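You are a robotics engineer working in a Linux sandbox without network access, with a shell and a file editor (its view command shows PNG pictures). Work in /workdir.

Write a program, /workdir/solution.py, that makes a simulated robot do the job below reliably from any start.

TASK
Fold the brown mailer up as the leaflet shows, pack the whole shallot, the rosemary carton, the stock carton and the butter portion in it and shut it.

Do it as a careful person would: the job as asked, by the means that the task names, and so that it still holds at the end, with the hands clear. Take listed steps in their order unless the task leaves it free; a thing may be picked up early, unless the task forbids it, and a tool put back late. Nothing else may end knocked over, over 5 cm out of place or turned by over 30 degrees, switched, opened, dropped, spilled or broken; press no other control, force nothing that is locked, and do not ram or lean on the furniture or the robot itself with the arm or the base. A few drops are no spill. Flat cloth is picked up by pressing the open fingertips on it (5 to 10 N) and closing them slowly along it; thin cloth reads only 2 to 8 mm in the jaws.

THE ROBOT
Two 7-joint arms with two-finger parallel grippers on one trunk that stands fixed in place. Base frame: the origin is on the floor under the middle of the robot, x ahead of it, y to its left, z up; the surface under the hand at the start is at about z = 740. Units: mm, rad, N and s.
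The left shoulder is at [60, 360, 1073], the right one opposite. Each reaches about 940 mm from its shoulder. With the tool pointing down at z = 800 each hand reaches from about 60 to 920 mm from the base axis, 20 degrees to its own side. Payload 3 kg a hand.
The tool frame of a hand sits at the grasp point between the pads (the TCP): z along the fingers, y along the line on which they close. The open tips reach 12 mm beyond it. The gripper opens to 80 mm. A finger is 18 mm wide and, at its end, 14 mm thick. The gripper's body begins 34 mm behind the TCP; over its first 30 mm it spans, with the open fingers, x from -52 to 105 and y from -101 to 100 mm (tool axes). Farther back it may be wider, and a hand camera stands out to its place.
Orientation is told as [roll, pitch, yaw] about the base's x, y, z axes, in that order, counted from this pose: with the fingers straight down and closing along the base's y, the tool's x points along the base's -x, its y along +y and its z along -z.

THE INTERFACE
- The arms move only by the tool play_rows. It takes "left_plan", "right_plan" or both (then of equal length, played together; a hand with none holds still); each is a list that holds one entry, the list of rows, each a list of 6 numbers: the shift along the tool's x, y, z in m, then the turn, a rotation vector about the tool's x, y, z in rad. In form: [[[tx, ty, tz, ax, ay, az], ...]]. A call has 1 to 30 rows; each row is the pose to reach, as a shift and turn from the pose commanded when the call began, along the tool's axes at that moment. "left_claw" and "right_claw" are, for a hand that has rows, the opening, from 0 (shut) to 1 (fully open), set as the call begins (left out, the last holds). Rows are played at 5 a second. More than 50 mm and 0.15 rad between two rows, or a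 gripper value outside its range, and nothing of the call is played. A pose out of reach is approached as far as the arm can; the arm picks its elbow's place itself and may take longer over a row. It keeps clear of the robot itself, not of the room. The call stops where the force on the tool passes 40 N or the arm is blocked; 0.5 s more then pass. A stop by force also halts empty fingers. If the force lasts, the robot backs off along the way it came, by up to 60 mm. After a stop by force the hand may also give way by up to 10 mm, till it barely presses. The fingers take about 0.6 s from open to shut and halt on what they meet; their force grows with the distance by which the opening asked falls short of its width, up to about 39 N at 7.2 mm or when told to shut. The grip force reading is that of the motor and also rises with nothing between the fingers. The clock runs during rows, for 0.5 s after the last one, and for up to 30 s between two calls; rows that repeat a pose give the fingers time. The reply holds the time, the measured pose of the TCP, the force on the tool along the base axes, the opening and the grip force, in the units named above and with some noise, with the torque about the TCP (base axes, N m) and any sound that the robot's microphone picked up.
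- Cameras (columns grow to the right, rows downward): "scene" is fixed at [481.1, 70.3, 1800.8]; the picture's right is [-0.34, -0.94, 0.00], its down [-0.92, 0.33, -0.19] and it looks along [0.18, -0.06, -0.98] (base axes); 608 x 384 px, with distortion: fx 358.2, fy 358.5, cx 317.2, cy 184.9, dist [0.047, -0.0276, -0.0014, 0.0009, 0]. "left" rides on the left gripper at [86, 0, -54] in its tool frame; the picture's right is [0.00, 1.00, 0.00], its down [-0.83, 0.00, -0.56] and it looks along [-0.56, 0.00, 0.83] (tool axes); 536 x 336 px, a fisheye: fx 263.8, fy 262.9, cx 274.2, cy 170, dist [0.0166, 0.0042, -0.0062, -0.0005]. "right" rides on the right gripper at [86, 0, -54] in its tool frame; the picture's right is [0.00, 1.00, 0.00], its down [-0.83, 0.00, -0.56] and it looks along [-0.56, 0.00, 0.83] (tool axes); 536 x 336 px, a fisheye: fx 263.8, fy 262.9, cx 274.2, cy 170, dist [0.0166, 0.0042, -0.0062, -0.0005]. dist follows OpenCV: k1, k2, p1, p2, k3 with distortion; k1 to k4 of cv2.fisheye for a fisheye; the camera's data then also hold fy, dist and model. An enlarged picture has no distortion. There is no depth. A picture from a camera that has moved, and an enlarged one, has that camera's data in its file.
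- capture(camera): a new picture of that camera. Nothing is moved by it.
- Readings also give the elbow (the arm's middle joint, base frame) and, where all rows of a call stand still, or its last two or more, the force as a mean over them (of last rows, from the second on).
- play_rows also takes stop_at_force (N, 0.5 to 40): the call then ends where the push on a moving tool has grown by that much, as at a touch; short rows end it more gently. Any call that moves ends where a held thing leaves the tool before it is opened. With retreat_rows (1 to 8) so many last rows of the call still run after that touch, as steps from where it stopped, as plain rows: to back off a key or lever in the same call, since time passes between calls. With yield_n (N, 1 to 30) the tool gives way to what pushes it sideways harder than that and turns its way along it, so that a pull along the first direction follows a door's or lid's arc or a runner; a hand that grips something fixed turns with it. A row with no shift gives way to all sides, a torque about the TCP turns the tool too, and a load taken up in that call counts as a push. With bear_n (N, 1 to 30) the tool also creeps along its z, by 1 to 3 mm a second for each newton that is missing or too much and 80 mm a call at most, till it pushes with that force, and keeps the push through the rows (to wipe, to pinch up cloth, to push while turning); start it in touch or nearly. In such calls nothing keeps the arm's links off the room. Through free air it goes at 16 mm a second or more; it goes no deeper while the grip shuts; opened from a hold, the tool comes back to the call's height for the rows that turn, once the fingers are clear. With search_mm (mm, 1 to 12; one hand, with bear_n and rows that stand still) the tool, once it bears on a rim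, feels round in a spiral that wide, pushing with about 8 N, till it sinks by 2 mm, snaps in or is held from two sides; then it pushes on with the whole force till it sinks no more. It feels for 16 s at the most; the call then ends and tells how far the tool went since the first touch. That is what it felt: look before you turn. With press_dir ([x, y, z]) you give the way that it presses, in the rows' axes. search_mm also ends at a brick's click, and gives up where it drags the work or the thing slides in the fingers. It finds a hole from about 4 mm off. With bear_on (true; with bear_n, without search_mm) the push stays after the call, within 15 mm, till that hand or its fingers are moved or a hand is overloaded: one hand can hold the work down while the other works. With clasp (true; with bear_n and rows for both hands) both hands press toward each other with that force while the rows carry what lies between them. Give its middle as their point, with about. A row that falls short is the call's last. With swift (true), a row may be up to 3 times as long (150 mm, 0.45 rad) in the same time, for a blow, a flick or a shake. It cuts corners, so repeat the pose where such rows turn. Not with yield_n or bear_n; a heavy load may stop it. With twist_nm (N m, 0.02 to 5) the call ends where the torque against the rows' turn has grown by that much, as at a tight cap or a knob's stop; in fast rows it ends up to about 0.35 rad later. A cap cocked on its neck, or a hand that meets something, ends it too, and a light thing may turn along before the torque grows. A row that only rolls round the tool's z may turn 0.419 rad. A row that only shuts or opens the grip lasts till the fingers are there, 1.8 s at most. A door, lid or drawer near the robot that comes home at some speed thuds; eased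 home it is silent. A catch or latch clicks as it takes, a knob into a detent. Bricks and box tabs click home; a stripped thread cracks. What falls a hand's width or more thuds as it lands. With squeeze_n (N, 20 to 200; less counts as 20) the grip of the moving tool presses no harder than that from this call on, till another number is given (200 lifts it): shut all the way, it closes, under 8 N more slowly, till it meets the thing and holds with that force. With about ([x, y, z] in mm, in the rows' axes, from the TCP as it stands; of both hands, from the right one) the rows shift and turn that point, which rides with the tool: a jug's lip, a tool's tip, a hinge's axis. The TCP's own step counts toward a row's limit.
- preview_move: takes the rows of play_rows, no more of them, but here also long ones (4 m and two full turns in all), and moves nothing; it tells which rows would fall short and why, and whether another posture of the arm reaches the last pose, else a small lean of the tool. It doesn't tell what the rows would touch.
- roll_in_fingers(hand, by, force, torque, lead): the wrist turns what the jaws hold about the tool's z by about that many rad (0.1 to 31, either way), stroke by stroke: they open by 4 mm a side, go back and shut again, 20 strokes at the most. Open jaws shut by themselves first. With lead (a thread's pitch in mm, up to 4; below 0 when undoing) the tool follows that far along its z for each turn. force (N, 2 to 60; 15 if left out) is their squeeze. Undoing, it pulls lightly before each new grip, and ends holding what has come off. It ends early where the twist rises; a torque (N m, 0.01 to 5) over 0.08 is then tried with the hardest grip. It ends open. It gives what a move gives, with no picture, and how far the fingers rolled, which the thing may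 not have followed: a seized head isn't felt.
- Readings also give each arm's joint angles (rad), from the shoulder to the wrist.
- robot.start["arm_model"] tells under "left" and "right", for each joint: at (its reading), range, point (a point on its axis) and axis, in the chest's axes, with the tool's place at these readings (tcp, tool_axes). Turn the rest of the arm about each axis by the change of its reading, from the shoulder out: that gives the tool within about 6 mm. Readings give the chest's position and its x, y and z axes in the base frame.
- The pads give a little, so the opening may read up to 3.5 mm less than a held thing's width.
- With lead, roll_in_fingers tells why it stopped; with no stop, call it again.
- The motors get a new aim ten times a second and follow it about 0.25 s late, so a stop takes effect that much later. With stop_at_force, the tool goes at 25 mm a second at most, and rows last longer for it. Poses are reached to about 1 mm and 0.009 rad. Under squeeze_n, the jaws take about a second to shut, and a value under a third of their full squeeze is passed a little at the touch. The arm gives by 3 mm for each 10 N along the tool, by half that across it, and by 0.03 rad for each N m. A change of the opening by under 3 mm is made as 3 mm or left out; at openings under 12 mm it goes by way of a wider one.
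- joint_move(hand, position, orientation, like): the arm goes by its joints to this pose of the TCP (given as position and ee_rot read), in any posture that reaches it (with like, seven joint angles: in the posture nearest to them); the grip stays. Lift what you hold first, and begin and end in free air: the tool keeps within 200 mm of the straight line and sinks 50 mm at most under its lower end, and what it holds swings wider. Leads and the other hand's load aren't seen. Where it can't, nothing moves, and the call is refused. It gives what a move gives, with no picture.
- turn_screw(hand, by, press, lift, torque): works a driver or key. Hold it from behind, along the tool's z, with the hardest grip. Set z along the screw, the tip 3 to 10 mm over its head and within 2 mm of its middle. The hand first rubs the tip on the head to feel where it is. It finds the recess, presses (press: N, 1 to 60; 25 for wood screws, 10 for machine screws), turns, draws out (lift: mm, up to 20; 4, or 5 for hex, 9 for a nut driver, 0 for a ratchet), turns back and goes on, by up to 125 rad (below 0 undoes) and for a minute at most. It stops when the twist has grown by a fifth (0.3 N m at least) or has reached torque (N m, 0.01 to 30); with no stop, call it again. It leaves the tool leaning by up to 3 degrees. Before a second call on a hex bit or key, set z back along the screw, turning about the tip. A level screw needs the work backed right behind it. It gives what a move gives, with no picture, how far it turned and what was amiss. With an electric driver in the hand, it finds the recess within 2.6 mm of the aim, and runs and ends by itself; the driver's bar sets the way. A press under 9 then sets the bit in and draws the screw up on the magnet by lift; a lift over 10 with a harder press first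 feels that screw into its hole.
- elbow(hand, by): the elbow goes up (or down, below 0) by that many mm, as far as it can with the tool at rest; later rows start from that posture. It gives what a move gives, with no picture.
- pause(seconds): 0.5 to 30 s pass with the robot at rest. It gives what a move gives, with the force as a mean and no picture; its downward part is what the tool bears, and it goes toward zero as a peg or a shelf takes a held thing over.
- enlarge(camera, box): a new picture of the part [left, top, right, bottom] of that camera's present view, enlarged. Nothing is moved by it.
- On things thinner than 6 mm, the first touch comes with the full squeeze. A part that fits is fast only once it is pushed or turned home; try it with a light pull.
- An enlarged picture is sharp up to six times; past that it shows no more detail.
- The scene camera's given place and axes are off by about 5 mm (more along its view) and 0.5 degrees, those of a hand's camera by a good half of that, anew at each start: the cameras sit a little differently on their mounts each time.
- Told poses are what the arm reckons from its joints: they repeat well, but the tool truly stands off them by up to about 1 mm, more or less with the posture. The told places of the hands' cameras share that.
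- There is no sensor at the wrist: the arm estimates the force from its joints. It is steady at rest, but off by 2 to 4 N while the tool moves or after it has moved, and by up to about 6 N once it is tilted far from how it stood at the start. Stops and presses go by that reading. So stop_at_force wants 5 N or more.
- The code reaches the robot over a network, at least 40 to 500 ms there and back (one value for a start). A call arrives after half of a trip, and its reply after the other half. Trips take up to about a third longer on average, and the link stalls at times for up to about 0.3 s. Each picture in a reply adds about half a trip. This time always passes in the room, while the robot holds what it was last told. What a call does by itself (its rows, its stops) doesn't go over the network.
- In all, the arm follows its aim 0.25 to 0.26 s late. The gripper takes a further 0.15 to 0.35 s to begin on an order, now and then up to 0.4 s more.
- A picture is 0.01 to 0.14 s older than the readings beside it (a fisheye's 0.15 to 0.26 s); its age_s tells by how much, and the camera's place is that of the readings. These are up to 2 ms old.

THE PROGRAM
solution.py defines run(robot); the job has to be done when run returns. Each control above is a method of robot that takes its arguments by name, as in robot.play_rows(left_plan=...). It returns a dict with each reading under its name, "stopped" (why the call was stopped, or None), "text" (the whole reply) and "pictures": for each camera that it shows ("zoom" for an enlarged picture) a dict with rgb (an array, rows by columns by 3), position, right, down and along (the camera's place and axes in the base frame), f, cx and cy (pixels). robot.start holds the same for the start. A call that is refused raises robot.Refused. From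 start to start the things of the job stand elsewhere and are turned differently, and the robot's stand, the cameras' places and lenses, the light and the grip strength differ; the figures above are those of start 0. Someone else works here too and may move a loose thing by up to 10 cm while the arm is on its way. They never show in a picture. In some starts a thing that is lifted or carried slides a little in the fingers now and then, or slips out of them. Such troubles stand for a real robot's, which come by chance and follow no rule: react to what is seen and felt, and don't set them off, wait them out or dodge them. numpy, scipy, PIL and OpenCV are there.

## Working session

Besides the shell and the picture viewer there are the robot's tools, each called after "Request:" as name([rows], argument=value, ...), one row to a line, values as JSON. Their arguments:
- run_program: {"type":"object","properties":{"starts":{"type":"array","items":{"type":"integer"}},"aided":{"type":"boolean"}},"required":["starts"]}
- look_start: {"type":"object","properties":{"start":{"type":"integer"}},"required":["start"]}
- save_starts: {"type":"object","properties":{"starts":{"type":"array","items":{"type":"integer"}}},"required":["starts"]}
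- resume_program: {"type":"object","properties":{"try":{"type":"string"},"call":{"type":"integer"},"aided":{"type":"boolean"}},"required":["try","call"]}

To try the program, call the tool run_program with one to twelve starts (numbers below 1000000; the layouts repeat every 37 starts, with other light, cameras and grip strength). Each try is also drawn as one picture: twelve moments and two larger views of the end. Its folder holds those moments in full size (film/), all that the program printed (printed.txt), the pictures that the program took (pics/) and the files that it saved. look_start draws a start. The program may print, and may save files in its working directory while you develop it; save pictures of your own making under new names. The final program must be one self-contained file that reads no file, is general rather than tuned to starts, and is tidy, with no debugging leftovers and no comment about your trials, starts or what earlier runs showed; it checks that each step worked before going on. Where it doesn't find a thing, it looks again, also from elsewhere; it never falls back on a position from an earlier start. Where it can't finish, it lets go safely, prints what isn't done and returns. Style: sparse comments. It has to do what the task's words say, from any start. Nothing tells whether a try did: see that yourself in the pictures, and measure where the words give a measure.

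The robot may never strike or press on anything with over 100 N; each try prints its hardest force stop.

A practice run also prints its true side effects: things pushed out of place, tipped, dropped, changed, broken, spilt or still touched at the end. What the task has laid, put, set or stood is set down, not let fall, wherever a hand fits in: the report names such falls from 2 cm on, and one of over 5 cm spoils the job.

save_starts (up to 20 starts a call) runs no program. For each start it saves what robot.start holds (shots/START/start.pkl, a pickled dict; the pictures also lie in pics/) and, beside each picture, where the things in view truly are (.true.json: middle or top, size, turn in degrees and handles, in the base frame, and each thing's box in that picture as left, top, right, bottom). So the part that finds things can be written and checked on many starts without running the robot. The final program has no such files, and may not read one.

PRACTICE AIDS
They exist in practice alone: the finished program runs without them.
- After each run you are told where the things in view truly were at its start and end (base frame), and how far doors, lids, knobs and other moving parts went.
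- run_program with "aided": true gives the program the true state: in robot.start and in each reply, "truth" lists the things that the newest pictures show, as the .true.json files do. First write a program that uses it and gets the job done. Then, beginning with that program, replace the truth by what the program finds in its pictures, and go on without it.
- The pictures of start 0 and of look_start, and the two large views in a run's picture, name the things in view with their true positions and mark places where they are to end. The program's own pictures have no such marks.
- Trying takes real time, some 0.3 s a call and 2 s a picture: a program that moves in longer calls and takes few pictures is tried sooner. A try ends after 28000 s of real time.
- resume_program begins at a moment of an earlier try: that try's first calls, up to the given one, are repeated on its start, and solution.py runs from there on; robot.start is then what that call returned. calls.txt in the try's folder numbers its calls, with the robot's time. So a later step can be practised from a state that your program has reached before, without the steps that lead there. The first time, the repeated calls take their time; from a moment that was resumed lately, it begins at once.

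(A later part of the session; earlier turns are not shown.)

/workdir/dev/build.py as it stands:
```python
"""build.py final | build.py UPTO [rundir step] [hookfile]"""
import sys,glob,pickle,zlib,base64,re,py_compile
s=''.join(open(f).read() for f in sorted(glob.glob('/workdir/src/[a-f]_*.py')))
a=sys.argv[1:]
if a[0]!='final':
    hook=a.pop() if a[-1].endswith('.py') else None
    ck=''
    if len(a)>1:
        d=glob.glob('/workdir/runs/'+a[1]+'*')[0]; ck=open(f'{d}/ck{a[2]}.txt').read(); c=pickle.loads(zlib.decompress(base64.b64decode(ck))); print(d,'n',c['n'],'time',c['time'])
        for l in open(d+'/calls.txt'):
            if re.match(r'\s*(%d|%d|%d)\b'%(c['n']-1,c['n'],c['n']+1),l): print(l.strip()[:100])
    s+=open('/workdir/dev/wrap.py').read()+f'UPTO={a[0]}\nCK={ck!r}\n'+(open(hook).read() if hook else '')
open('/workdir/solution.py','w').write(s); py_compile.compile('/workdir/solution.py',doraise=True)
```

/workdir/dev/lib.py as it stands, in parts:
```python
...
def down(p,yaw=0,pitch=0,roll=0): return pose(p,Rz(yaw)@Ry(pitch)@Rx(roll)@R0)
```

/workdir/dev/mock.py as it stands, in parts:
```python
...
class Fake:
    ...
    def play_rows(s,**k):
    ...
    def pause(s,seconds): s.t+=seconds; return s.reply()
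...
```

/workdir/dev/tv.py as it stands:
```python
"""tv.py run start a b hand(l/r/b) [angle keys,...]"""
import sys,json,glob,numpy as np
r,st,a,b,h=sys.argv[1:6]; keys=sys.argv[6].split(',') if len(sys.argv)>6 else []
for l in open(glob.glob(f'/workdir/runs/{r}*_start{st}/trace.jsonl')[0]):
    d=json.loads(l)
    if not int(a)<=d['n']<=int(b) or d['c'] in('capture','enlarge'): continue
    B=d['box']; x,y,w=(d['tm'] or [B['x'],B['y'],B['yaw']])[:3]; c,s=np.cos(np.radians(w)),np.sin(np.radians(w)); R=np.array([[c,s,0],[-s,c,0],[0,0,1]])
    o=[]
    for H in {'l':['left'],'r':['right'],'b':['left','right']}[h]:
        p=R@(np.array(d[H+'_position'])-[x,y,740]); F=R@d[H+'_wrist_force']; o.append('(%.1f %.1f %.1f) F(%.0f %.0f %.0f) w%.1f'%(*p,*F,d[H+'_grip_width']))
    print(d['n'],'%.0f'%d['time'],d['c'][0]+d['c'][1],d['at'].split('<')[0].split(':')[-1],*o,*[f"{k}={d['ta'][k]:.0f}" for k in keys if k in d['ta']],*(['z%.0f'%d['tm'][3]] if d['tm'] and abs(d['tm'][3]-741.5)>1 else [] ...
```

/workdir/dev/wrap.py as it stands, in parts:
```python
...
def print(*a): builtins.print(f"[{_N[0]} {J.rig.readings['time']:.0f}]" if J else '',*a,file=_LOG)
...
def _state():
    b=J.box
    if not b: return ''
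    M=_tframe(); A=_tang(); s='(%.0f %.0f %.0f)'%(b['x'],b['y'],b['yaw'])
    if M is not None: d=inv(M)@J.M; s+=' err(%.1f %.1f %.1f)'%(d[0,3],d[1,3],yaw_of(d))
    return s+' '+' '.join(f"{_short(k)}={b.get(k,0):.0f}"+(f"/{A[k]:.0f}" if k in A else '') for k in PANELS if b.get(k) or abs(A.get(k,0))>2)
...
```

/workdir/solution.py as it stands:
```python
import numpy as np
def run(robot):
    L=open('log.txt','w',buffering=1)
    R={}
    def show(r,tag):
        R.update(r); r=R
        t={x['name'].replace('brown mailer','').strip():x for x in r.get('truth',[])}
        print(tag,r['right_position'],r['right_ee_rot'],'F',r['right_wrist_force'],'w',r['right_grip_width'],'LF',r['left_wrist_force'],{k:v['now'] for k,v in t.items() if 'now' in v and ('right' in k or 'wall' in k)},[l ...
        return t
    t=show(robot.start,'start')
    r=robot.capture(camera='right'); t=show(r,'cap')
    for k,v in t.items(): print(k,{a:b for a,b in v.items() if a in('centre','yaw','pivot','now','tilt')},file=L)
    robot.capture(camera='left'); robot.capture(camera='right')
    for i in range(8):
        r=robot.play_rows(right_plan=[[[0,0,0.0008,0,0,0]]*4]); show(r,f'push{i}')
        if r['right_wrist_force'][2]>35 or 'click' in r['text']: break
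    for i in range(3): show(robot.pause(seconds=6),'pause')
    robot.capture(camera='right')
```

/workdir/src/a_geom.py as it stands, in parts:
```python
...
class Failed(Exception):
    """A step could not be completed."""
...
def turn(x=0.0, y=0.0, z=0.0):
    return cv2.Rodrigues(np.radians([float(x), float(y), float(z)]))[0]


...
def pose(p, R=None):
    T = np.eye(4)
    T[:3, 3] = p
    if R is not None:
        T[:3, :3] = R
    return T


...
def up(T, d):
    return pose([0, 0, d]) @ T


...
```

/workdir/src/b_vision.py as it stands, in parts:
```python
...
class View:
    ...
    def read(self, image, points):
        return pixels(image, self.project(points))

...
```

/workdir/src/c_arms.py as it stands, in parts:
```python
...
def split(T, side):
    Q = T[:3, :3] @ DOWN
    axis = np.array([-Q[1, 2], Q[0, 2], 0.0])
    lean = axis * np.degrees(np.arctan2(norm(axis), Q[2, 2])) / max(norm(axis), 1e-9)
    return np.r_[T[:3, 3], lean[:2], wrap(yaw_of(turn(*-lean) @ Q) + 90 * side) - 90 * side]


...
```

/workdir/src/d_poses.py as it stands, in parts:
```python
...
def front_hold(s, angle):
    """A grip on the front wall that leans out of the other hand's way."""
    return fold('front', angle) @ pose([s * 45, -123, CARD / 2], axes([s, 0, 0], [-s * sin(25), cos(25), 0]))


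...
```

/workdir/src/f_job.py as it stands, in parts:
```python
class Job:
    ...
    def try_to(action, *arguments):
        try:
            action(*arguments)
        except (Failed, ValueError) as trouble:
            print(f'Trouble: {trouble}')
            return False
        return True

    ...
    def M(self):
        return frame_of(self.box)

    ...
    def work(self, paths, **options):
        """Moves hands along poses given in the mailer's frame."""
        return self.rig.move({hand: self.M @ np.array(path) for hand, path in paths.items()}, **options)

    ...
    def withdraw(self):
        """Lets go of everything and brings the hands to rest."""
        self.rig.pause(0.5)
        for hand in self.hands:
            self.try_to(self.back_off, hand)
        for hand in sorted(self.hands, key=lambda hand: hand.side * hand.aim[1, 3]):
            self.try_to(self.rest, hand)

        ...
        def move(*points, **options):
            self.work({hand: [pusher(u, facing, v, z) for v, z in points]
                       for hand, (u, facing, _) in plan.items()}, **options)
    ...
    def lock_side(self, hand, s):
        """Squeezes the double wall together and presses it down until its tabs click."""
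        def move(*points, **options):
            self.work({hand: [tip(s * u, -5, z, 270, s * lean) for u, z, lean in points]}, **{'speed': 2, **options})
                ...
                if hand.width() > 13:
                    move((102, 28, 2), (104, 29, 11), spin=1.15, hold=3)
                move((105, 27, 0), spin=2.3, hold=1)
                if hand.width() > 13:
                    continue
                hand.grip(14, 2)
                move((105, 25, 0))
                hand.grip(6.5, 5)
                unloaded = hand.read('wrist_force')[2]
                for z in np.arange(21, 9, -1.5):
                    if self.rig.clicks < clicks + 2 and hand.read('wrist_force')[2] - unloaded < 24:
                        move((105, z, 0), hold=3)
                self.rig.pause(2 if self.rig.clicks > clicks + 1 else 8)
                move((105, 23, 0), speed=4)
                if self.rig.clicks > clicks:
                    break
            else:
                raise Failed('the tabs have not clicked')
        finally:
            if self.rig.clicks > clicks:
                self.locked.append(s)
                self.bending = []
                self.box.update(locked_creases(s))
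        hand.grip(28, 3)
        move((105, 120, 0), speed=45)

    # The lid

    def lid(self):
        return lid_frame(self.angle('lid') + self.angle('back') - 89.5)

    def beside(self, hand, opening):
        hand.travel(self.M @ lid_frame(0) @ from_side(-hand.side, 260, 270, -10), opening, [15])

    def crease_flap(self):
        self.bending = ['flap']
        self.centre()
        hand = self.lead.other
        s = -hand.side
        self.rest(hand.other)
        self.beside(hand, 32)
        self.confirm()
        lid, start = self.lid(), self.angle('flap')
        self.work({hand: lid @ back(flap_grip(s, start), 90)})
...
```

Request:
resume_program(try="098_start113", call=349, aided=true)

```text
start 113: the program ran to its end; ended at 819 s after 13 calls; force stops 0; side effects: kit box front is still touched; kit box right side is still touched; kit box right inner is still touched; kit box right roll is still touched; picture: runs/101_start113/film.png
truly, at the start (base frame, mm): brown mailer middle [454.0, -10.0, 742.0], turned -111.0 degrees; whole shallot middle [430.0, 252.0, 755.0], turned -5.0 degrees; brown mailer inside top [458.0, -12.0, 743.0], turned -111.0 degrees; rosemary carton middle [629.0, 366.0, 751.0], turned 141.0 degrees; stock carton middle [574.0, -332.0, 751.0], turned -78.0 degrees; butter portion middle [371.0, -479.0, 751.0], turned 121.0 degrees; brown mailer right lid wing middle [598.0, -196.0, 742.0], turned to 0.0 degrees (shut 90.0, open 0.0); brown mailer right back ear middle [497.0, -173.0, 742.0], turned to -0.0 degrees (shut 90.0, open 0.0); brown mailer left inner wall middle [531.0, 184.0, 742.0], turned to -0.0 degrees (shut 90.0, open 0.0); brown mailer left wall top middle [518.0, 152.0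, 742.0], turned to -0.0 degrees (shut 90.0, open 0.0); brown mailer left outer wall middle [505.0, 120.0, 742.0], turned to 0.0 degrees (shut 90.0, open 0.0); brown mailer lid middle [640.0, -83.0, 742.0], turned to -0.0 degrees (shut 90.0, open 0.0); brown mailer left back ear middle [596.0, 80.0, 742.0], turned to -0.0 degrees (shut 90.0, open 0.0); brown mailer tuck flap middle [729.0, -118.0, 742.0], turned to 0.0 degrees (shut 90.0, open 0.0); brown mailer right inner wall middle [378.0, -205.0, 742.0], turned to -0.0 degrees (shut 90.0, open 0.0); brown mailer right wall top middle [391.0, -173.0, 742.0], turned to -0.0 degrees (shut 90.0, open 0.0)
truly, at the end (base frame, mm): brown mailer middle [500.0, 3.0, 741.0], turned -89.0 degrees; whole shallot middle [506.0, 363.0, 755.0], turned 0.0 degrees; brown mailer inside top [504.0, 4.0, 743.0], turned -89.0 degrees; rosemary carton middle [620.0, 376.0, 751.0], turned -180.0 degrees; stock carton middle [549.0, -364.0, 751.0], turned 0.0 degrees; brown mailer right outer wall middle [503.0, -105.0, 773.0], turned to 90.4 degrees (shut 90.0, open 0.0); brown mailer right inner wall middle [503.0, -98.0, 776.0], turned to 116.9 degrees (shut 90.0, open 0.0); brown mailer right wall top middle [503.0, -101.0, 806.0], turned to 62.8 degrees (shut 90.0, open 0.0); brown mailer right front ear middle [465.0, -102.0, 772.0], turned to 90.0 degrees (shut 90.0, open 0.0); brown mailer front wall middle [431.0, 2.0, 773.0], turned to 89.9 degrees (shut 90.0, open 0.0); brown mailer left wall top middle [497.0, 109.0, 805.0], turned to 80.3 degrees (shut 90.0, open 0.0); brown mailer left inner wall middle [498.0, 105.0, 775.0], turned to 98.9 degrees (shut 90.0, open 0.0); brown mailer left outer wall middle [497.0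, 112.0, 773.0], turned to 89.6 degrees (shut 90.0, open 0.0); brown mailer left back ear middle [536.0, 109.0, 773.0], turned to 89.6 degrees (shut 90.0, open 0.0); brown mailer right lid wing middle [576.0, -115.0, 874.0], turned to 0.1 degrees (shut 90.0, open 0.0); brown mailer back wall middle [570.0, 5.0, 773.0], turned to 88.1 degrees (shut 90.0, open 0.0)
truly, parts that move: brown mailer right lid wing turns from 90 (shut) to 0 (open) degrees: 0 at the start, 0 to 0.1 on the way, 0.1 at the end; brown mailer right back ear turns from 90 (shut) to 0 (open) degrees: -0 at the start, -0 to -0 on the way, -0 at the end; brown mailer left inner wall turns from 90 (shut) to 0 (open) degrees: -0 at the start, -0 to 98.9 on the way, 98.9 at the end; brown mailer left wall top turns from 90 (shut) to 0 (open) degrees: -0 at the start, -0 to 80.3 on the way, 80.3 at the end; brown mailer left outer wall turns from 90 (shut) to 0 (open) degrees: 0 at the start, 0 to 89.6 on the way, 89.6 at the end; brown mailer lid turns from 90 (shut) to 0 (open) degrees: -0 at the start, -0 to -0 on the way, -0 at the end; brown mailer left back ear turns from 90 (shut) to 0 (open) degrees: -0 at the start, -0 to 89.6 on the way, 89.6 at the end; brown mailer tuck flap turns from 90 (shut) to 0 (open) degrees: 0 at the start, 0 to 0 on the way, 0 at the end
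```

```bash
cd /workdir; cat runs/101*/log.txt | sed 's/right //g; s/ wall//g'; ls runs/101*/pics | tail
```

```text
start [496.7, -102.2, 776.2] [0.002, -0.005, 0.017] F [-5.8, -7.4, 28.7] w 8.9 LF [0.4, 4.3, 19.8] {'inner': 119.0, 'outer': 90.4, 'wall top': 60.6, 'front ear': 90.0, 'front': 89.9, 'left top': 80.3, 'left inner': 98.9, 'left outer': 89.6, 'lid wing': 0.1, 'back': 88.1} []
cap [496.7, -102.2, 776.2] [0.002, -0.005, 0.017] F [-5.8, -7.4, 28.7] w 8.9 LF [0.4, 4.3, 19.8] {'inner': 119.0, 'outer': 90.4, 'wall top': 60.6, 'front ear': 90.0, 'front': 89.9, 'left top': 80.3, 'left inner': 98.9, 'left outer': 89.6, 'lid wing': 0.1, 'back': 88.1} []
 {'centre': [500.0, 3.0, 741.0], 'yaw': -89.0, 'tilt': 0}
whole shallot {'centre': [506.0, 363.0, 755.0], 'yaw': 0.0, 'tilt': 0}
inside {'yaw': -89.0}
rosemary carton {'centre': [620.0, 376.0, 751.0], 'yaw': -180.0, 'tilt': 0}
stock carton {'centre': [549.0, -364.0, 751.0], 'yaw': 0.0, 'tilt': 0}
inner {'centre': [502.0, -99.0, 777.0], 'pivot': [502.0, -99.0, 808.0], 'now': 119.0}
outer {'centre': [502.0, -105.0, 773.0], 'pivot': [502.0, -105.0, 741.0], 'now': 90.4}
wall top {'centre': [502.0, -102.0, 806.0], 'pivot': [502.0, -105.0, 804.0], 'now': 60.6}
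front ear {'centre': [464.0, -103.0, 772.0], 'pivot': [433.0, -104.0, 774.0], 'now': 90.0}
front {'centre': [431.0, 1.0, 773.0], 'pivot': [431.0, 1.0, 741.0], 'now': 89.9}
left top {'centre': [497.0, 108.0, 805.0], 'pivot': [497.0, 112.0, 804.0], 'now': 80.3}
left inner {'centre': [497.0, 104.0, 775.0], 'pivot': [497.0, 105.0, 806.0], 'now': 98.9}
left outer {'centre': [497.0, 111.0, 773.0], 'pivot': [497.0, 111.0, 741.0], 'now': 89.6}
left back ear {'centre': [536.0, 109.0, 773.0], 'pivot': [567.0, 109.0, 774.0], 'now': 89.6}
lid wing {'centre': [575.0, -116.0, 874.0], 'pivot': [575.0, -93.0, 870.0], 'now': 0.1}
back {'centre': [570.0, 4.0, 773.0], 'pivot': [569.0, 4.0, 741.0], 'now': 88.1}
push0 [496.9, -102.2, 775.9] [0.002, -0.005, 0.017] F [-7.1, -7.9, 29.3] w 8.9 LF [0.3, 4.1, 19.8] {'inner': 119.0, 'outer': 90.4, 'wall top': 60.6, 'front ear': 90.0, 'front': 89.9, 'left top': 80.3, 'left inner': 98.9, 'left outer': 89.6, 'lid wing': 0.1, 'back': 88.1} []
push1 [497.2, -102.1, 775.2] [0.002, -0.005, 0.017] F [-6.8, -7.8, 29.9] w 8.9 LF [0.6, 4.4, 19.6] {'inner': 118.9, 'outer': 90.4, 'wall top': 60.7, 'front ear': 90.0, 'front': 89.9, 'left top': 80.3, 'left inner': 98.9, 'left outer': 89.6, 'lid wing': 0.1, 'back': 88.1} []
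push2 [497.3, -102.1, 774.8] [0.004, -0.007, 0.017] F [-4.7, -5.9, 30.1] w 8.9 LF [0.6, 4.3, 20.0] {'outer': 90.4, 'inner': 118.9, 'wall top': 60.7, 'front ear': 90.0, 'front': 89.9, 'left top': 80.3, 'left inner': 98.9, 'left outer': 89.6, 'lid wing': 0.1, 'back': 88.1} []
push3 [497.4, -102.1, 774.7] [0.004, -0.007, 0.017] F [-5.1, -6.1, 30.9] w 8.9 LF [0.4, 4.5, 19.9] {'outer': 90.4, 'inner': 118.9, 'wall top': 60.8, 'front ear': 90.0, 'front': 89.9, 'left top': 80.3, 'left inner': 98.9, 'left outer': 89.6, 'lid wing': 0.1, 'back': 88.1} []
push4 [497.4, -102.1, 774.7] [0.002, -0.009, 0.017] F [-5.9, -6.5, 33.3] w 8.9 LF [0.6, 4.2, 19.5] {'outer': 90.4, 'inner': 118.7, 'wall top': 60.9, 'front ear': 90.0, 'front': 89.9, 'left top': 80.3, 'left inner': 98.9, 'left outer': 89.6, 'lid wing': 0.1, 'back': 88.1} []
push5 [497.7, -102.0, 774.6] [0.002, -0.009, 0.019] F [-6.7, -7.0, 35.9] w 8.9 LF [1.2, 4.0, 19.5] {'outer': 90.4, 'inner': 118.6, 'wall top': 61.1, 'front ear': 90.0, 'front': 89.9, 'left top': 80.3, 'left inner': 98.9, 'left outer': 89.6, 'lid wing': 0.1, 'back': 88.1} []
pause [498.0, -101.9, 774.6] [0.002, -0.009, 0.019] F [-5.9, -6.6, 35.2] w 8.9 LF [1.0, 4.3, 19.7] {'outer': 90.4, 'inner': 118.0, 'wall top': 61.7, 'front ear': 90.0, 'front': 89.9, 'left top': 80.3, 'left inner': 98.9, 'left outer': 89.6, 'lid wing': 0.1, 'back': 88.1} []
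pause [498.2, -101.8, 774.5] [0.002, -0.009, 0.019] F [-5.4, -6.2, 34.7] w 8.9 LF [0.9, 4.7, 19.6] {'outer': 90.4, 'inner': 117.4, 'wall top': 62.3, 'front ear': 90.0, 'front': 89.9, 'left top': 80.3, 'left inner': 98.9, 'left outer': 89.6, 'lid wing': 0.1, 'back': 88.1} []
pause [498.2, -101.7, 774.3] [0.002, -0.009, 0.019] F [-4.8, -5.8, 34.3] w 8.9 LF [1.4, 4.6, 19.3] {'outer': 90.4, 'inner': 116.9, 'wall top': 62.8, 'front ear': 90.0, 'front': 89.9, 'left top': 80.3, 'left inner': 98.9, 'left outer': 89.6, 'lid wing': 0.1, 'back': 88.1} []
398_right.json
398_right.png
399_left.json
399_left.png
400_right.json
400_right.png
410_right.json
410_right.png
```

```bash
cd /workdir; cat > dev/x_head.py <<'E'
import numpy as np
def run(robot):
    L=open('log.txt','w',buffering=1); R={}
    def show(r,tag):
        R.update(r); r=R
        t={x['name'].replace('brown mailer','').strip():x for x in r.get('truth',[])}
        print(tag,r['right_position'],r['right_ee_rot'],'F',r['right_wrist_force'],'w',r['right_grip_width'],r['right_grip_force'],[t[k]['now'] for k in ('right outer wall','right wall top','right inner wall','front wall') if k in t],[l[:60] for l in r['text'].split('\n') if 'heard' in l or 'stopped' in l],file=L)
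        return 'click' in r['text']
    show(robot.start,'start')
E
cat dev/x_head.py > solution.py; cat >> solution.py <<'E'
    for i in range(3):
        for rows in ([.03,.06,.06],[-.04,-.08,-.12,-.12],[.03,.06,.06]):
            show(robot.play_rows(right_plan=[[[0,0,0,0,a,0] for a in rows]]),f'wig{i}')
        if show(robot.play_rows(right_plan=[[[0,0,0.001,0,0,0]]*3]),'push'): break
    show(robot.pause(seconds=4),'pause')
E
```

```text
(no output)
```

Request:
resume_program(try="098_start113", call=349, aided=true)

```text
start 113: the program ran to its end; ended at 810 s after 13 calls; force stops 0; side effects: kit box front is still touched; kit box right side is still touched; kit box right inner is still touched; kit box right roll is still touched; picture: runs/102_start113/film.png
truly, at the start (base frame, mm): brown mailer middle [454.0, -10.0, 742.0], turned -111.0 degrees; whole shallot middle [430.0, 252.0, 755.0], turned -5.0 degrees; brown mailer inside top [458.0, -12.0, 743.0], turned -111.0 degrees; rosemary carton middle [629.0, 366.0, 751.0], turned 141.0 degrees; stock carton middle [574.0, -332.0, 751.0], turned -78.0 degrees; butter portion middle [371.0, -479.0, 751.0], turned 121.0 degrees; brown mailer right lid wing middle [598.0, -196.0, 742.0], turned to 0.0 degrees (shut 90.0, open 0.0); brown mailer right back ear middle [497.0, -173.0, 742.0], turned to -0.0 degrees (shut 90.0, open 0.0); brown mailer left inner wall middle [531.0, 184.0, 742.0], turned to -0.0 degrees (shut 90.0, open 0.0); brown mailer left wall top middle [518.0, 152.0, 742.0], turned to -0.0 degrees (shut 90.0, open 0.0); brown mailer left outer wall middle [505.0, 120.0, 742.0], turned to 0.0 degrees (shut 90.0, open 0.0); brown mailer lid middle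 [640.0, -83.0, 742.0], turned to -0.0 degrees (shut 90.0, open 0.0); brown mailer left back ear middle [596.0, 80.0, 742.0], turned to -0.0 degrees (shut 90.0, open 0.0); brown mailer tuck flap middle [729.0, -118.0, 742.0], turned to 0.0 degrees (shut 90.0, open 0.0); brown mailer right inner wall middle [378.0, -205.0, 742.0], turned to -0.0 degrees (shut 90.0, open 0.0); brown mailer right wall top middle [391.0, -173.0, 742.0], turned to -0.0 degrees (shut 90.0, open 0.0)
truly, at the end (base frame, mm): brown mailer middle [500.0, 3.0, 741.0], turned -89.0 degrees; whole shallot middle [506.0, 363.0, 755.0], turned 0.0 degrees; brown mailer inside top [504.0, 3.0, 743.0], turned -89.0 degrees; rosemary carton middle [620.0, 376.0, 751.0], turned -180.0 degrees; stock carton middle [549.0, -364.0, 751.0], turned 0.0 degrees; brown mailer right outer wall middle [502.0, -105.0, 773.0], turned to 90.4 degrees (shut 90.0, open 0.0); brown mailer right inner wall middle [502.0, -98.0, 775.0], turned to 105.8 degrees (shut 90.0, open 0.0); brown mailer right wall top middle [502.0, -101.0, 805.0], turned to 74.4 degrees (shut 90.0, open 0.0); brown mailer right front ear middle [464.0, -103.0, 772.0], turned to 90.0 degrees (shut 90.0, open 0.0); brown mailer front wall middle [431.0, 2.0, 773.0], turned to 89.9 degrees (shut 90.0, open 0.0); brown mailer left wall top middle [497.0, 108.0, 805.0], turned to 80.3 degrees (shut 90.0, open 0.0); brown mailer left inner wall middle [497.0, 105.0, 775.0], turned to 98.9 degrees (shut 90.0, open 0.0); brown mailer left outer wall middle [497.0, 112.0, 773.0], turned to 89.6 degrees (shut 90.0, open 0.0); brown mailer left back ear middle [536.0, 109.0, 773.0], turned to 89.6 degrees (shut 90.0, open 0.0); brown mailer right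 lid wing middle [576.0, -116.0, 874.0], turned to 0.1 degrees (shut 90.0, open 0.0); brown mailer back wall middle [570.0, 5.0, 773.0], turned to 88.1 degrees (shut 90.0, open 0.0)
truly, parts that move: brown mailer right lid wing turns from 90 (shut) to 0 (open) degrees: 0 at the start, 0 to 0.1 on the way, 0.1 at the end; brown mailer right back ear turns from 90 (shut) to 0 (open) degrees: -0 at the start, -0 to -0 on the way, -0 at the end; brown mailer left inner wall turns from 90 (shut) to 0 (open) degrees: -0 at the start, -0 to 98.9 on the way, 98.9 at the end; brown mailer left wall top turns from 90 (shut) to 0 (open) degrees: -0 at the start, -0 to 80.3 on the way, 80.3 at the end; brown mailer left outer wall turns from 90 (shut) to 0 (open) degrees: 0 at the start, 0 to 89.6 on the way, 89.6 at the end; brown mailer lid turns from 90 (shut) to 0 (open) degrees: -0 at the start, -0 to -0 on the way, -0 at the end; brown mailer left back ear turns from 90 (shut) to 0 (open) degrees: -0 at the start, -0 to 89.6 on the way, 89.6 at the end; brown mailer tuck flap turns from 90 (shut) to 0 (open) degrees: 0 at the start, 0 to 0 on the way, 0 at the end
```

```bash
cd /workdir; cat runs/102*/log.txt; cat dev/x_head.py > solution.py; cat >> solution.py <<'E'
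    show(robot.play_rows(right_plan=[[[0,0,-0.004,0,0,0]]+[[0,0,-0.009,0,0,0]]*2]),'up')
    show(robot.play_rows(right_plan=[[[0,0,0,0,0,0]]*3],right_claw=14/80),'open')
    show(robot.play_rows(right_plan=[[[0,0,-0.001,0,0,0]]*2]),'up')
    show(robot.play_rows(right_plan=[[[0,0,0,0,0,0]]*5],right_claw=9/80),'shut')
    for i in range(8):
        if show(robot.play_rows(right_plan=[[[0,0,0.003 if i==0 else 0.0015,0,0,0]]*4]),'push') or R['right_wrist_force'][2]>27: break
    show(robot.pause(seconds=4),'pause')
E
```

```text
start [496.7, -102.2, 776.2] [0.002, -0.005, 0.017] F [-5.8, -7.4, 28.7] w 8.9 19.8 [90.4, 60.6, 119.0, 89.9] []
wig0 [496.9, -102.3, 775.6] [0.002, 0.047, 0.019] F [-3.5, -9.3, 26.7] w 8.9 20.5 [90.4, 60.6, 119.0, 89.9] []
wig0 [497.4, -102.1, 774.7] [-0.003, -0.037, 0.018] F [-0.7, -6.7, 25.2] w 8.9 21.0 [90.4, 61.3, 118.3, 89.9] []
wig0 [497.4, -102.0, 774.5] [-0.003, -0.012, 0.017] F [-3.3, -7.2, 22.5] w 8.9 21.2 [90.4, 61.8, 117.8, 89.9] []
push [497.4, -102.0, 774.5] [-0.003, -0.012, 0.017] F [-3.7, -7.7, 25.1] w 8.9 20.9 [90.4, 61.8, 117.8, 89.9] []
wig1 [497.4, -101.9, 774.4] [0.0, 0.023, 0.021] F [-7.2, -9.7, 26.9] w 8.9 21.3 [90.4, 64.4, 115.4, 89.9] []
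wig1 [497.6, -102.0, 774.2] [-0.005, -0.036, 0.017] F [-1.0, -7.1, 25.4] w 9.2 21.6 [90.4, 67.6, 112.3, 89.9] []
wig1 [497.6, -102.0, 774.1] [-0.004, -0.014, 0.019] F [-2.6, -4.9, 22.2] w 9.2 21.3 [90.4, 68.0, 112.0, 89.9] []
push [497.7, -101.9, 774.1] [-0.004, -0.012, 0.019] F [-3.2, -5.3, 25.0] w 9.2 21.7 [90.4, 68.0, 112.0, 89.9] []
wig2 [497.6, -101.9, 773.9] [0.002, 0.023, 0.021] F [-4.7, -5.8, 23.8] w 9.2 22.1 [90.4, 70.4, 109.6, 89.9] []
wig2 [497.9, -101.9, 773.6] [-0.005, -0.038, 0.019] F [0.4, -4.9, 25.5] w 9.2 21.9 [90.4, 73.8, 106.4, 89.9] []
wig2 [497.8, -101.8, 773.4] [0.0, -0.012, 0.019] F [-1.3, -5.2, 24.1] w 9.2 22.3 [90.4, 74.4, 105.8, 89.9] []
push [497.9, -101.8, 773.4] [0.0, -0.01, 0.021] F [-4.6, -5.1, 27.6] w 9.2 21.4 [90.4, 74.4, 105.8, 89.9] []
pause [498.0, -101.8, 773.3] [0.0, -0.009, 0.021] F [-4.1, -5.0, 27.4] w 9.2 22.2 [90.4, 74.4, 105.8, 89.9] []
```

Request:
resume_program(try="098_start113", call=349, aided=true)

```text
start 113: the program ran to its end; ended at 812 s after 13 calls; force stops 0; side effects: kit box front is still touched; kit box right side is still touched; kit box right inner is still touched; kit box right roll is still touched; picture: runs/103_start113/film.png
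truly, at the start (base frame, mm): brown mailer middle [454.0, -10.0, 742.0], turned -111.0 degrees; whole shallot middle [430.0, 252.0, 755.0], turned -5.0 degrees; brown mailer inside top [458.0, -12.0, 743.0], turned -111.0 degrees; rosemary carton middle [629.0, 366.0, 751.0], turned 141.0 degrees; stock carton middle [574.0, -332.0, 751.0], turned -78.0 degrees; butter portion middle [371.0, -479.0, 751.0], turned 121.0 degrees; brown mailer right lid wing middle [598.0, -196.0, 742.0], turned to 0.0 degrees (shut 90.0, open 0.0); brown mailer right back ear middle [497.0, -173.0, 742.0], turned to -0.0 degrees (shut 90.0, open 0.0); brown mailer left inner wall middle [531.0, 184.0, 742.0], turned to -0.0 degrees (shut 90.0, open 0.0); brown mailer left wall top middle [518.0, 152.0, 742.0], turned to -0.0 degrees (shut 90.0, open 0.0); brown mailer left outer wall middle [505.0, 120.0, 742.0], turned to 0.0 degrees (shut 90.0, open 0.0); brown mailer lid middle [640.0, -83.0, 742.0], turned to -0.0 degrees (shut 90.0, open 0.0); brown mailer left back ear middle [596.0, 80.0, 742.0], turned to -0.0 degrees (shut 90.0, open 0.0); brown mailer tuck flap middle [729.0, -118.0, 742.0], turned to 0.0 degrees (shut 90.0, open 0.0); brown mailer right inner wall middle [378.0, -205.0, 742.0], turned to -0.0 degrees (shut 90.0, open 0.0); brown mailer right wall top middle [391.0, -173.0, 742.0], turned to -0.0 degrees (shut 90.0, open 0.0)
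truly, at the end (base frame, mm): brown mailer middle [500.0, 3.0, 742.0], turned -89.0 degrees; whole shallot middle [506.0, 363.0, 755.0], turned 0.0 degrees; brown mailer inside top [504.0, 3.0, 743.0], turned -89.0 degrees; rosemary carton middle [620.0, 376.0, 751.0], turned -180.0 degrees; stock carton middle [549.0, -364.0, 751.0], turned 0.0 degrees; brown mailer right outer wall middle [502.0, -105.0, 773.0], turned to 90.0 degrees (shut 90.0, open 0.0); brown mailer right inner wall middle [502.0, -98.0, 776.0], turned to 109.3 degrees (shut 90.0, open 0.0); brown mailer right wall top middle [502.0, -102.0, 806.0], turned to 69.2 degrees (shut 90.0, open 0.0); brown mailer right front ear middle [464.0, -103.0, 772.0], turned to 89.6 degrees (shut 90.0, open 0.0); brown mailer front wall middle [431.0, 2.0, 773.0], turned to 89.7 degrees (shut 90.0, open 0.0); brown mailer left wall top middle [498.0, 108.0, 805.0], turned to 80.3 degrees (shut 90.0, open 0.0); brown mailer left inner wall middle [498.0, 105.0, 775.0], turned to 98.9 degrees (shut 90.0, open 0.0); brown mailer left outer wall middle [497.0, 112.0, 773.0], turned to 89.6 degrees (shut 90.0, open 0.0); brown mailer left back ear middle [536.0, 109.0, 773.0], turned to 89.6 degrees (shut 90.0, open 0.0); brown mailer right lid wing middle [575.0, -116.0, 874.0], turned to 0.1 degrees (shut 90.0, open 0.0); brown mailer back wall middle [570.0, 5.0, 773.0], turned to 88.1 degrees (shut 90.0, open 0.0)
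truly, parts that move: brown mailer right lid wing turns from 90 (shut) to 0 (open) degrees: 0 at the start, 0 to 0.1 on the way, 0.1 at the end; brown mailer right back ear turns from 90 (shut) to 0 (open) degrees: -0 at the start, -0 to -0 on the way, -0 at the end; brown mailer left inner wall turns from 90 (shut) to 0 (open) degrees: -0 at the start, -0 to 98.9 on the way, 98.9 at the end; brown mailer left wall top turns from 90 (shut) to 0 (open) degrees: -0 at the start, -0 to 80.3 on the way, 80.3 at the end; brown mailer left outer wall turns from 90 (shut) to 0 (open) degrees: 0 at the start, 0 to 89.6 on the way, 89.6 at the end; brown mailer lid turns from 90 (shut) to 0 (open) degrees: -0 at the start, -0 to -0 on the way, -0 at the end; brown mailer left back ear turns from 90 (shut) to 0 (open) degrees: -0 at the start, -0 to 89.6 on the way, 89.6 at the end; brown mailer tuck flap turns from 90 (shut) to 0 (open) degrees: 0 at the start, 0 to 0 on the way, 0 at the end
```

```bash
cd /workdir; cat runs/103*/log.txt
```

```text
start [496.7, -102.2, 776.2] [0.002, -0.005, 0.017] F [-5.8, -7.4, 28.7] w 8.9 19.8 [90.4, 60.6, 119.0, 89.9] []
up [496.7, -102.2, 776.2] [0.002, -0.005, 0.017] F [-0.2, -3.4, 7.7] w 8.9 20.6 [90.4, 60.6, 119.0, 89.9] []
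open [496.0, -100.0, 775.5] [0.004, 0.0, 0.019] F [-0.5, 1.7, 4.6] w 14.5 2.2 [90.1, 54.1, 118.4, 89.9] []
up [495.9, -100.1, 775.6] [0.004, 0.002, 0.019] F [0.8, 1.4, 1.6] w 14.2 1.1 [90.1, 54.1, 118.4, 90.0] []
shut [495.9, -102.2, 775.5] [-0.002, 0.004, 0.019] F [0.6, -0.6, 1.7] w 9.9 5.0 [90.4, 57.2, 121.0, 90.0] ['stopped in row 5 (right hand): the held thing left the tool;']
push [496.1, -102.0, 775.2] [-0.002, 0.002, 0.019] F [-2.0, -1.7, 8.3] w 9.6 4.4 [90.4, 58.1, 120.4, 90.0] []
push [496.2, -102.1, 775.1] [-0.003, 0.0, 0.019] F [-3.4, -2.2, 11.2] w 9.6 4.1 [90.4, 58.6, 120.0, 90.0] []
push [496.4, -102.0, 775.0] [-0.003, -0.003, 0.019] F [-5.2, -2.8, 15.9] w 9.6 4.0 [90.4, 59.2, 119.5, 89.9] []
push [496.5, -102.0, 774.7] [-0.003, -0.007, 0.019] F [-6.2, -3.9, 18.1] w 9.6 4.2 [90.4, 59.6, 119.1, 89.9] []
push [496.6, -101.9, 774.7] [-0.003, -0.007, 0.019] F [-7.6, -4.6, 21.6] w 9.9 4.7 [90.3, 60.8, 118.0, 89.8] []
push [496.7, -101.8, 774.3] [-0.005, -0.009, 0.019] F [-6.2, -5.3, 24.6] w 10.2 6.1 [90.3, 64.1, 114.5, 89.8] []
push [496.9, -101.7, 774.0] [-0.005, -0.009, 0.019] F [-6.7, -6.2, 26.7] w 10.6 7.3 [90.2, 67.8, 110.7, 89.7] []
push [497.0, -101.6, 773.9] [-0.005, -0.009, 0.019] F [-7.8, -6.7, 29.8] w 10.6 7.2 [90.2, 68.9, 109.6, 89.7] []
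pause [497.2, -101.7, 773.8] [-0.001, -0.009, 0.019] F [-7.1, -4.7, 29.6] w 10.6 7.1 [90.0, 69.2, 109.3, 89.7] []
```

```bash
cd /workdir; grep -n "def pose" -A4 src/a_geom.py; python3 - <<'E'
p='src/f_job.py'; s=open(p).read()
def sub(a,b):
    global s
    assert s.count(a)==1,a
    s=s.replace(a,b)
sub("""                unloaded = hand.read('wrist_force')[2]
                for z in np.arange(21, 9, -1.5):
                    if self.rig.clicks < clicks + 2 and hand.read('wrist_force')[2] - unloaded < 24:
                        move((105, z, 0), hold=3)
                self.rig.pause(2 if self.rig.clicks > clicks + 1 else 8)
                move((105, 23, 0), speed=4)
                if self.rig.clicks > clicks:
                    break
            else:
                raise Failed('the tabs have not clicked')
""","""                self.press_home(hand, s, clicks + 2)
                move((105, 23, 0), speed=4)
                if self.rig.clicks > clicks:
                    break
""")
sub("""        move((105, 120, 0), speed=45)

""","""        move((105, 120, 0), speed=45)
        if s not in self.locked:
            raise Failed('the tabs have not clicked')

    def press_home(self, hand, s, clicks):
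        \"\"\"Presses the pinched wall down. Where it sticks, rocking the hand along it works the tabs in.\"\"\"
        unloaded, z = hand.read('wrist_force')[2], 22.5
        for _ in range(20):
            if self.rig.clicks >= clicks:
                break
            if z > 10 and hand.read('wrist_force')[2] - unloaded < 23:
                z -= 1.5
                self.work({hand: tip(s * 105, -5, z, 270)}, speed=2, hold=3)
            else:
                self.work({hand: [tip(s * 105, -5, z, 270) @ pose([0, 0, 0], turn(y=angle)) for angle in (4, -4, 0)]},
                          spin=2, hold=2)
        self.rig.pause(2)

""")
sub("""        for hand in self.hands:
            self.try_to(self.back_off, hand)
""","""        for hand in sorted(self.hands, key=lambda hand: hand.holds == 'mailer'):
            self.try_to(self.back_off, hand)
""")
open(p,'w').write(s)
E
cat > dev/h_lock.py <<'E'
def hook(job):
    job.box.update(x=500,y=3,yaw=-89); L,R=job.hands
    L.aim=job.M@up(front_hold(-1,90),-7); L.holds='mailer'
    R.aim=job.M@tip(105,-5,13.5,270); R.holds=None; job.rig.patience=3
    job.work({R:tip(105,-5,23,270)},speed=4)
    job.lock_side(R,1)
    print('locked',job.locked,_state())
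E
python3 dev/build.py 7 099_start113 8 dev/h_lock.py
```

```text
41:def pose(p, R=None):
42-    T = np.eye(4)
43-    T[:3, 3] = p
44-    if R is not None:
45-        T[:3, :3] = R
/workdir/runs/099_start113 n 301 time 676.3
300 676.5 s capture
301 676.9 s capture
302 678.4 s play_rows
```

Request:
resume_program(try="098_start113", call=349, aided=true)

```text
start 113: the program ran to its end; ended at 845 s after 31 calls; force stops 0; side effects: kit box front is still touched; picture: runs/104_start113/film.png
truly, at the start (base frame, mm): brown mailer middle [454.0, -10.0, 742.0], turned -111.0 degrees; whole shallot middle [430.0, 252.0, 755.0], turned -5.0 degrees; brown mailer inside top [458.0, -12.0, 743.0], turned -111.0 degrees; rosemary carton middle [629.0, 366.0, 751.0], turned 141.0 degrees; stock carton middle [574.0, -332.0, 751.0], turned -78.0 degrees; butter portion middle [371.0, -479.0, 751.0], turned 121.0 degrees; brown mailer right lid wing middle [598.0, -196.0, 742.0], turned to 0.0 degrees (shut 90.0, open 0.0); brown mailer right back ear middle [497.0, -173.0, 742.0], turned to -0.0 degrees (shut 90.0, open 0.0); brown mailer left inner wall middle [531.0, 184.0, 742.0], turned to -0.0 degrees (shut 90.0, open 0.0); brown mailer left wall top middle [518.0, 152.0, 742.0], turned to -0.0 degrees (shut 90.0, open 0.0); brown mailer left outer wall middle [505.0, 120.0, 742.0], turned to 0.0 degrees (shut 90.0, open 0.0); brown mailer lid middle [640.0, -83.0, 742.0], turned to -0.0 degrees (shut 90.0, open 0.0); brown mailer left back ear middle [596.0, 80.0, 742.0], turned to -0.0 degrees (shut 90.0, open 0.0); brown mailer tuck flap middle [729.0, -118.0, 742.0], turned to 0.0 degrees (shut 90.0, open 0.0); brown mailer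 right inner wall middle [378.0, -205.0, 742.0], turned to -0.0 degrees (shut 90.0, open 0.0); brown mailer right wall top middle [391.0, -173.0, 742.0], turned to -0.0 degrees (shut 90.0, open 0.0)
truly, at the end (base frame, mm): brown mailer middle [499.0, 3.0, 742.0], turned -89.0 degrees; whole shallot middle [506.0, 363.0, 755.0], turned 0.0 degrees; brown mailer inside top [503.0, 3.0, 743.0], turned -89.0 degrees; rosemary carton middle [620.0, 376.0, 751.0], turned -180.0 degrees; stock carton middle [549.0, -364.0, 751.0], turned 0.0 degrees; butter portion middle [429.0, -435.0, 751.0], turned -180.0 degrees; brown mailer front wall middle [430.0, 2.0, 773.0], turned to 89.9 degrees (shut 90.0, open 0.0); brown mailer right wall top middle [501.0, -102.0, 805.0], turned to 78.5 degrees (shut 90.0, open 0.0); brown mailer right lid wing middle [572.0, -117.0, 874.0], turned to 0.1 degrees (shut 90.0, open 0.0); brown mailer left wall top middle [498.0, 108.0, 805.0], turned to 80.3 degrees (shut 90.0, open 0.0); brown mailer left inner wall middle [498.0, 104.0, 775.0], turned to 98.9 degrees (shut 90.0, open 0.0); brown mailer left outer wall middle [498.0, 111.0, 773.0], turned to 89.6 degrees (shut 90.0, open 0.0); brown mailer right inner wall middle [501.0, -98.0, 775.0], turned to 100.7 degrees (shut 90.0, open 0.0); brown mailer right outer wall middle [501.0, -106.0, 773.0], turned to 89.7 degrees (shut 90.0, open 0.0); brown mailer left back ear middle [536.0, 109.0, 772.0], turned to 89.6 degrees (shut 90.0, open 0.0); brown mailer lid middle [570.0, 4.0, 872.0], turned to 0.4 degrees (shut 90.0, open 0.0)
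truly, parts that move: brown mailer right lid wing turns from 90 (shut) to 0 (open) degrees: 0 at the start, 0 to 0.1 on the way, 0.1 at the end; brown mailer right back ear turns from 90 (shut) to 0 (open) degrees: -0 at the start, -0 to -0 on the way, -0 at the end; brown mailer left inner wall turns from 90 (shut) to 0 (open) degrees: -0 at the start, -0 to 98.9 on the way, 98.9 at the end; brown mailer left wall top turns from 90 (shut) to 0 (open) degrees: -0 at the start, -0 to 80.3 on the way, 80.3 at the end; brown mailer left outer wall turns from 90 (shut) to 0 (open) degrees: 0 at the start, 0 to 89.6 on the way, 89.6 at the end; brown mailer lid turns from 90 (shut) to 0 (open) degrees: -0 at the start, -0 to 0.4 on the way, 0.4 at the end; brown mailer left back ear turns from 90 (shut) to 0 (open) degrees: -0 at the start, -0 to 89.6 on the way, 89.6 at the end; brown mailer tuck flap turns from 90 (shut) to 0 (open) degrees: 0 at the start, 0 to 0 on the way, 0 at the end
```

```bash
cd /workdir; cat runs/104*/log.txt; python3 dev/tv.py 104 113 0 999 r Ro,Rt,Ri,front
```

```text
[308 799]   ! move:1869<lock_side:1877 stops so far: 1, the hardest at 40 N / stopped in row 4 (right hand): the held thing left the tool; the commanded pose is now the measured one
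[328 837]   ! press_home:1911<lock_side:1887 heard: click, click / stops so far: 1, the hardest at 40 N
[332 845] locked [-1, 1] (500 3 -89) err(-0.0 0.3 0.2) front=90/90 back=89 Lfe=90 Lbe=90/90 Lo=90/90 Lt=81/80 Li=99/99 Rfe=90/90 Rbe=90 Ro=90/90 Rt=81/78 Ri=99/101
303 790 pl  (104.9 -5.4 36.2) F(3 1 5) w8.9 Ro=90 Rt=61 Ri=119 front=90  
304 792 pl 1869 (100.1 -6.6 45.4) F(-2 0 1) w36.0 Ro=88 Rt=43 Ri=108 front=90  
305 794 pl 1869 (99.5 -6.3 42.4) F(-2 -0 2) w26.1 Ro=89 Rt=45 Ri=113 front=90  
306 795 pl 1869 (101.2 -5.8 40.9) F(6 -1 9) w16.8 Ro=90 Rt=46 Ri=121 front=90  
307 797 pl 1869 (98.9 -5.9 39.8) F(7 2 3) w22.8 Ro=90 Rt=46 Ri=117 front=90  
308 799 pl 1869 (102.7 -6.0 40.3) F(-5 0 1) w15.2 Ro=90 Rt=51 Ri=122 front=90  STOP
309 800 pl 1869 (104.9 -5.2 40.6) F(-1 2 1) w9.9 Ro=90 Rt=57 Ri=123 front=90  
310 802 pl 1869 (105.0 -5.1 39.3) F(-3 -2 2) w8.6 Ro=90 Rt=57 Ri=122 front=90  
311 803 pl 1884 (104.5 -4.5 39.3) F(-4 -0 2) w13.9 Ro=90 Rt=52 Ri=122 front=90  
312 804 pl 1869 (104.8 -4.7 38.0) F(-4 0 4) w13.9 Ro=90 Rt=53 Ri=123 front=90  
313 806 pl 1886 (105.0 -4.1 36.5) F(-2 -0 3) w8.6 Ro=90 Rt=58 Ri=122 front=90  
314 808 pl 1909 (105.0 -4.0 36.4) F(-0 -3 10) w8.9 Ro=90 Rt=58 Ri=121 front=90  
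315 810 pl 1909 (104.9 -4.0 36.4) F(1 -5 15) w8.9 Ro=90 Rt=59 Ri=121 front=90  
316 811 pl 1909 (104.9 -4.0 36.3) F(2 -6 18) w8.9 Ro=90 Rt=59 Ri=120 front=90  
317 813 pl 1909 (104.7 -4.4 36.3) F(3 -8 23) w8.9 Ro=90 Rt=59 Ri=120 front=90  
318 814 pl 1909 (104.7 -4.3 36.3) F(4 -9 26) w8.9 Ro=90 Rt=60 Ri=120 front=90  
319 816 pl 1909 (105.0 -4.4 36.2) F(2 -9 30) w8.9 Ro=90 Rt=60 Ri=120 front=90  
320 819 pl 1911 (105.0 -3.8 35.0) F(1 -6 21) w8.9 Ro=90 Rt=61 Ri=119 front=90  
321 820 pl 1909 (104.9 -3.8 35.0) F(2 -7 27) w8.9 Ro=90 Rt=61 Ri=119 front=90  
322 823 pl 1911 (104.9 -3.5 34.7) F(3 -5 24) w8.9 Ro=90 Rt=63 Ri=117 front=90  
323 825 pl 1909 (105.1 -3.4 34.5) F(4 -6 29) w8.9 Ro=90 Rt=63 Ri=117 front=90  
324 827 pl 1911 (105.4 -3.0 34.2) F(1 -3 26) w8.9 Ro=90 Rt=67 Ri=113 front=90  
325 830 pl 1911 (105.4 -2.8 34.0) F(1 -1 27) w9.2 Ro=90 Rt=70 Ri=110 front=90  
326 833 pl 1911 (105.4 -2.3 33.6) F(2 -3 25) w9.2 Ro=90 Rt=74 Ri=106 front=90  
327 834 pl 1909 (105.4 -2.9 33.6) F(2 -4 28) w9.2 Ro=90 Rt=74 Ri=106 front=90  
328 837 pl 1911 (105.2 -2.8 33.0) F(2 -1 28) w9.2 Ro=90 Rt=80 Ri=100 front=90 click 
329 840 pa 1913 (105.2 -2.7 32.9) F(2 -1 28) w9.2 Ro=90 Rt=80 Ri=100 front=90  
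330 842 pl 1869 (105.3 -2.2 34.1) F(-2 3 2) w9.2 Ro=90 Rt=80 Ri=100 front=90  
331 843 pl 1896 (105.6 -4.0 35.4) F(-2 1 1) w28.1 Ro=90 Rt=78 Ri=101 front=90  
332 845 pl 1869 (105.4 -3.8 131.6) F(-2 1 3) w28.1 Ro=90 Rt=78 Ri=101 front=90  
```

```bash
cd /workdir; python3 - <<'E'
p='src/f_job.py'; s=open(p).read()
a="""        for _ in range(20):
            if self.rig.clicks >= clicks:"""
assert s.count(a)==1
open(p,'w').write(s.replace(a,a.replace('20','26')))
E
cp -r src src_bak_0010; python3 dev/mock.py [14] 99 2>&1 | tail -4; python3 dev/build.py final; cp solution.py final_0010.py; diff solution.py runs/098_start111/solution.py
```

```text
   fold in a front ear t=530 n=183 sw=32 pics=41 {'slack': (5, 'lq4@rest:69<let_go:601')}
   roll and lock a side wall t=674 n=239 sw=37 pics=49 {'slack': (4, 'rq4@rest:69<let_go:601'), 'hand': (34, '@raise_side:671<fold_side:631')}
   roll and lock a side wall t=766 n=277 sw=39 pics=57 {'hand': (24, '@fold_side:645')}
   pack the rosemary t=856 n=319 sw=44 pics=65 {'slack': (-10, 'lq1@put_in:308<pack:280')}
1242c1242
<         for hand in sorted(self.hands, key=lambda hand: hand.holds == 'mailer'):
---
>         for hand in self.hands:
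1887c1887,1891
<                 self.press_home(hand, s, clicks + 2)
---
>                 unloaded = hand.read('wrist_force')[2]
>                 for z in np.arange(21, 9, -1.5):
>                     if self.rig.clicks < clicks + 2 and hand.read('wrist_force')[2] - unloaded < 24:
>                         move((105, z, 0), hold=3)
>                 self.rig.pause(2 if self.rig.clicks > clicks + 1 else 8)
1890a1895,1896
>             else:
>                 raise Failed('the tabs have not clicked')
1898,1913d1903
<         if s not in self.locked:
<             raise Failed('the tabs have not clicked')
< 
<     def press_home(self, hand, s, clicks):
<         """Presses the pinched wall down. Where it sticks, rocking the hand along it works the tabs in."""
<         unloaded, z = hand.read('wrist_force')[2], 22.5
<         for _ in range(26):
<             if self.rig.clicks >= clicks:
<                 break
<             if z > 10 and hand.read('wrist_force')[2] - unloaded < 23:
<                 z -= 1.5
<                 self.work({hand: tip(s * 105, -5, z, 270)}, speed=2, hold=3)
<             else:
<                 self.work({hand: [tip(s * 105, -5, z, 270) @ pose([0, 0, 0], turn(y=angle)) for angle in (4, -4, 0)]},
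<                           spin=2, hold=2)
<         self.rig.pause(2)
```

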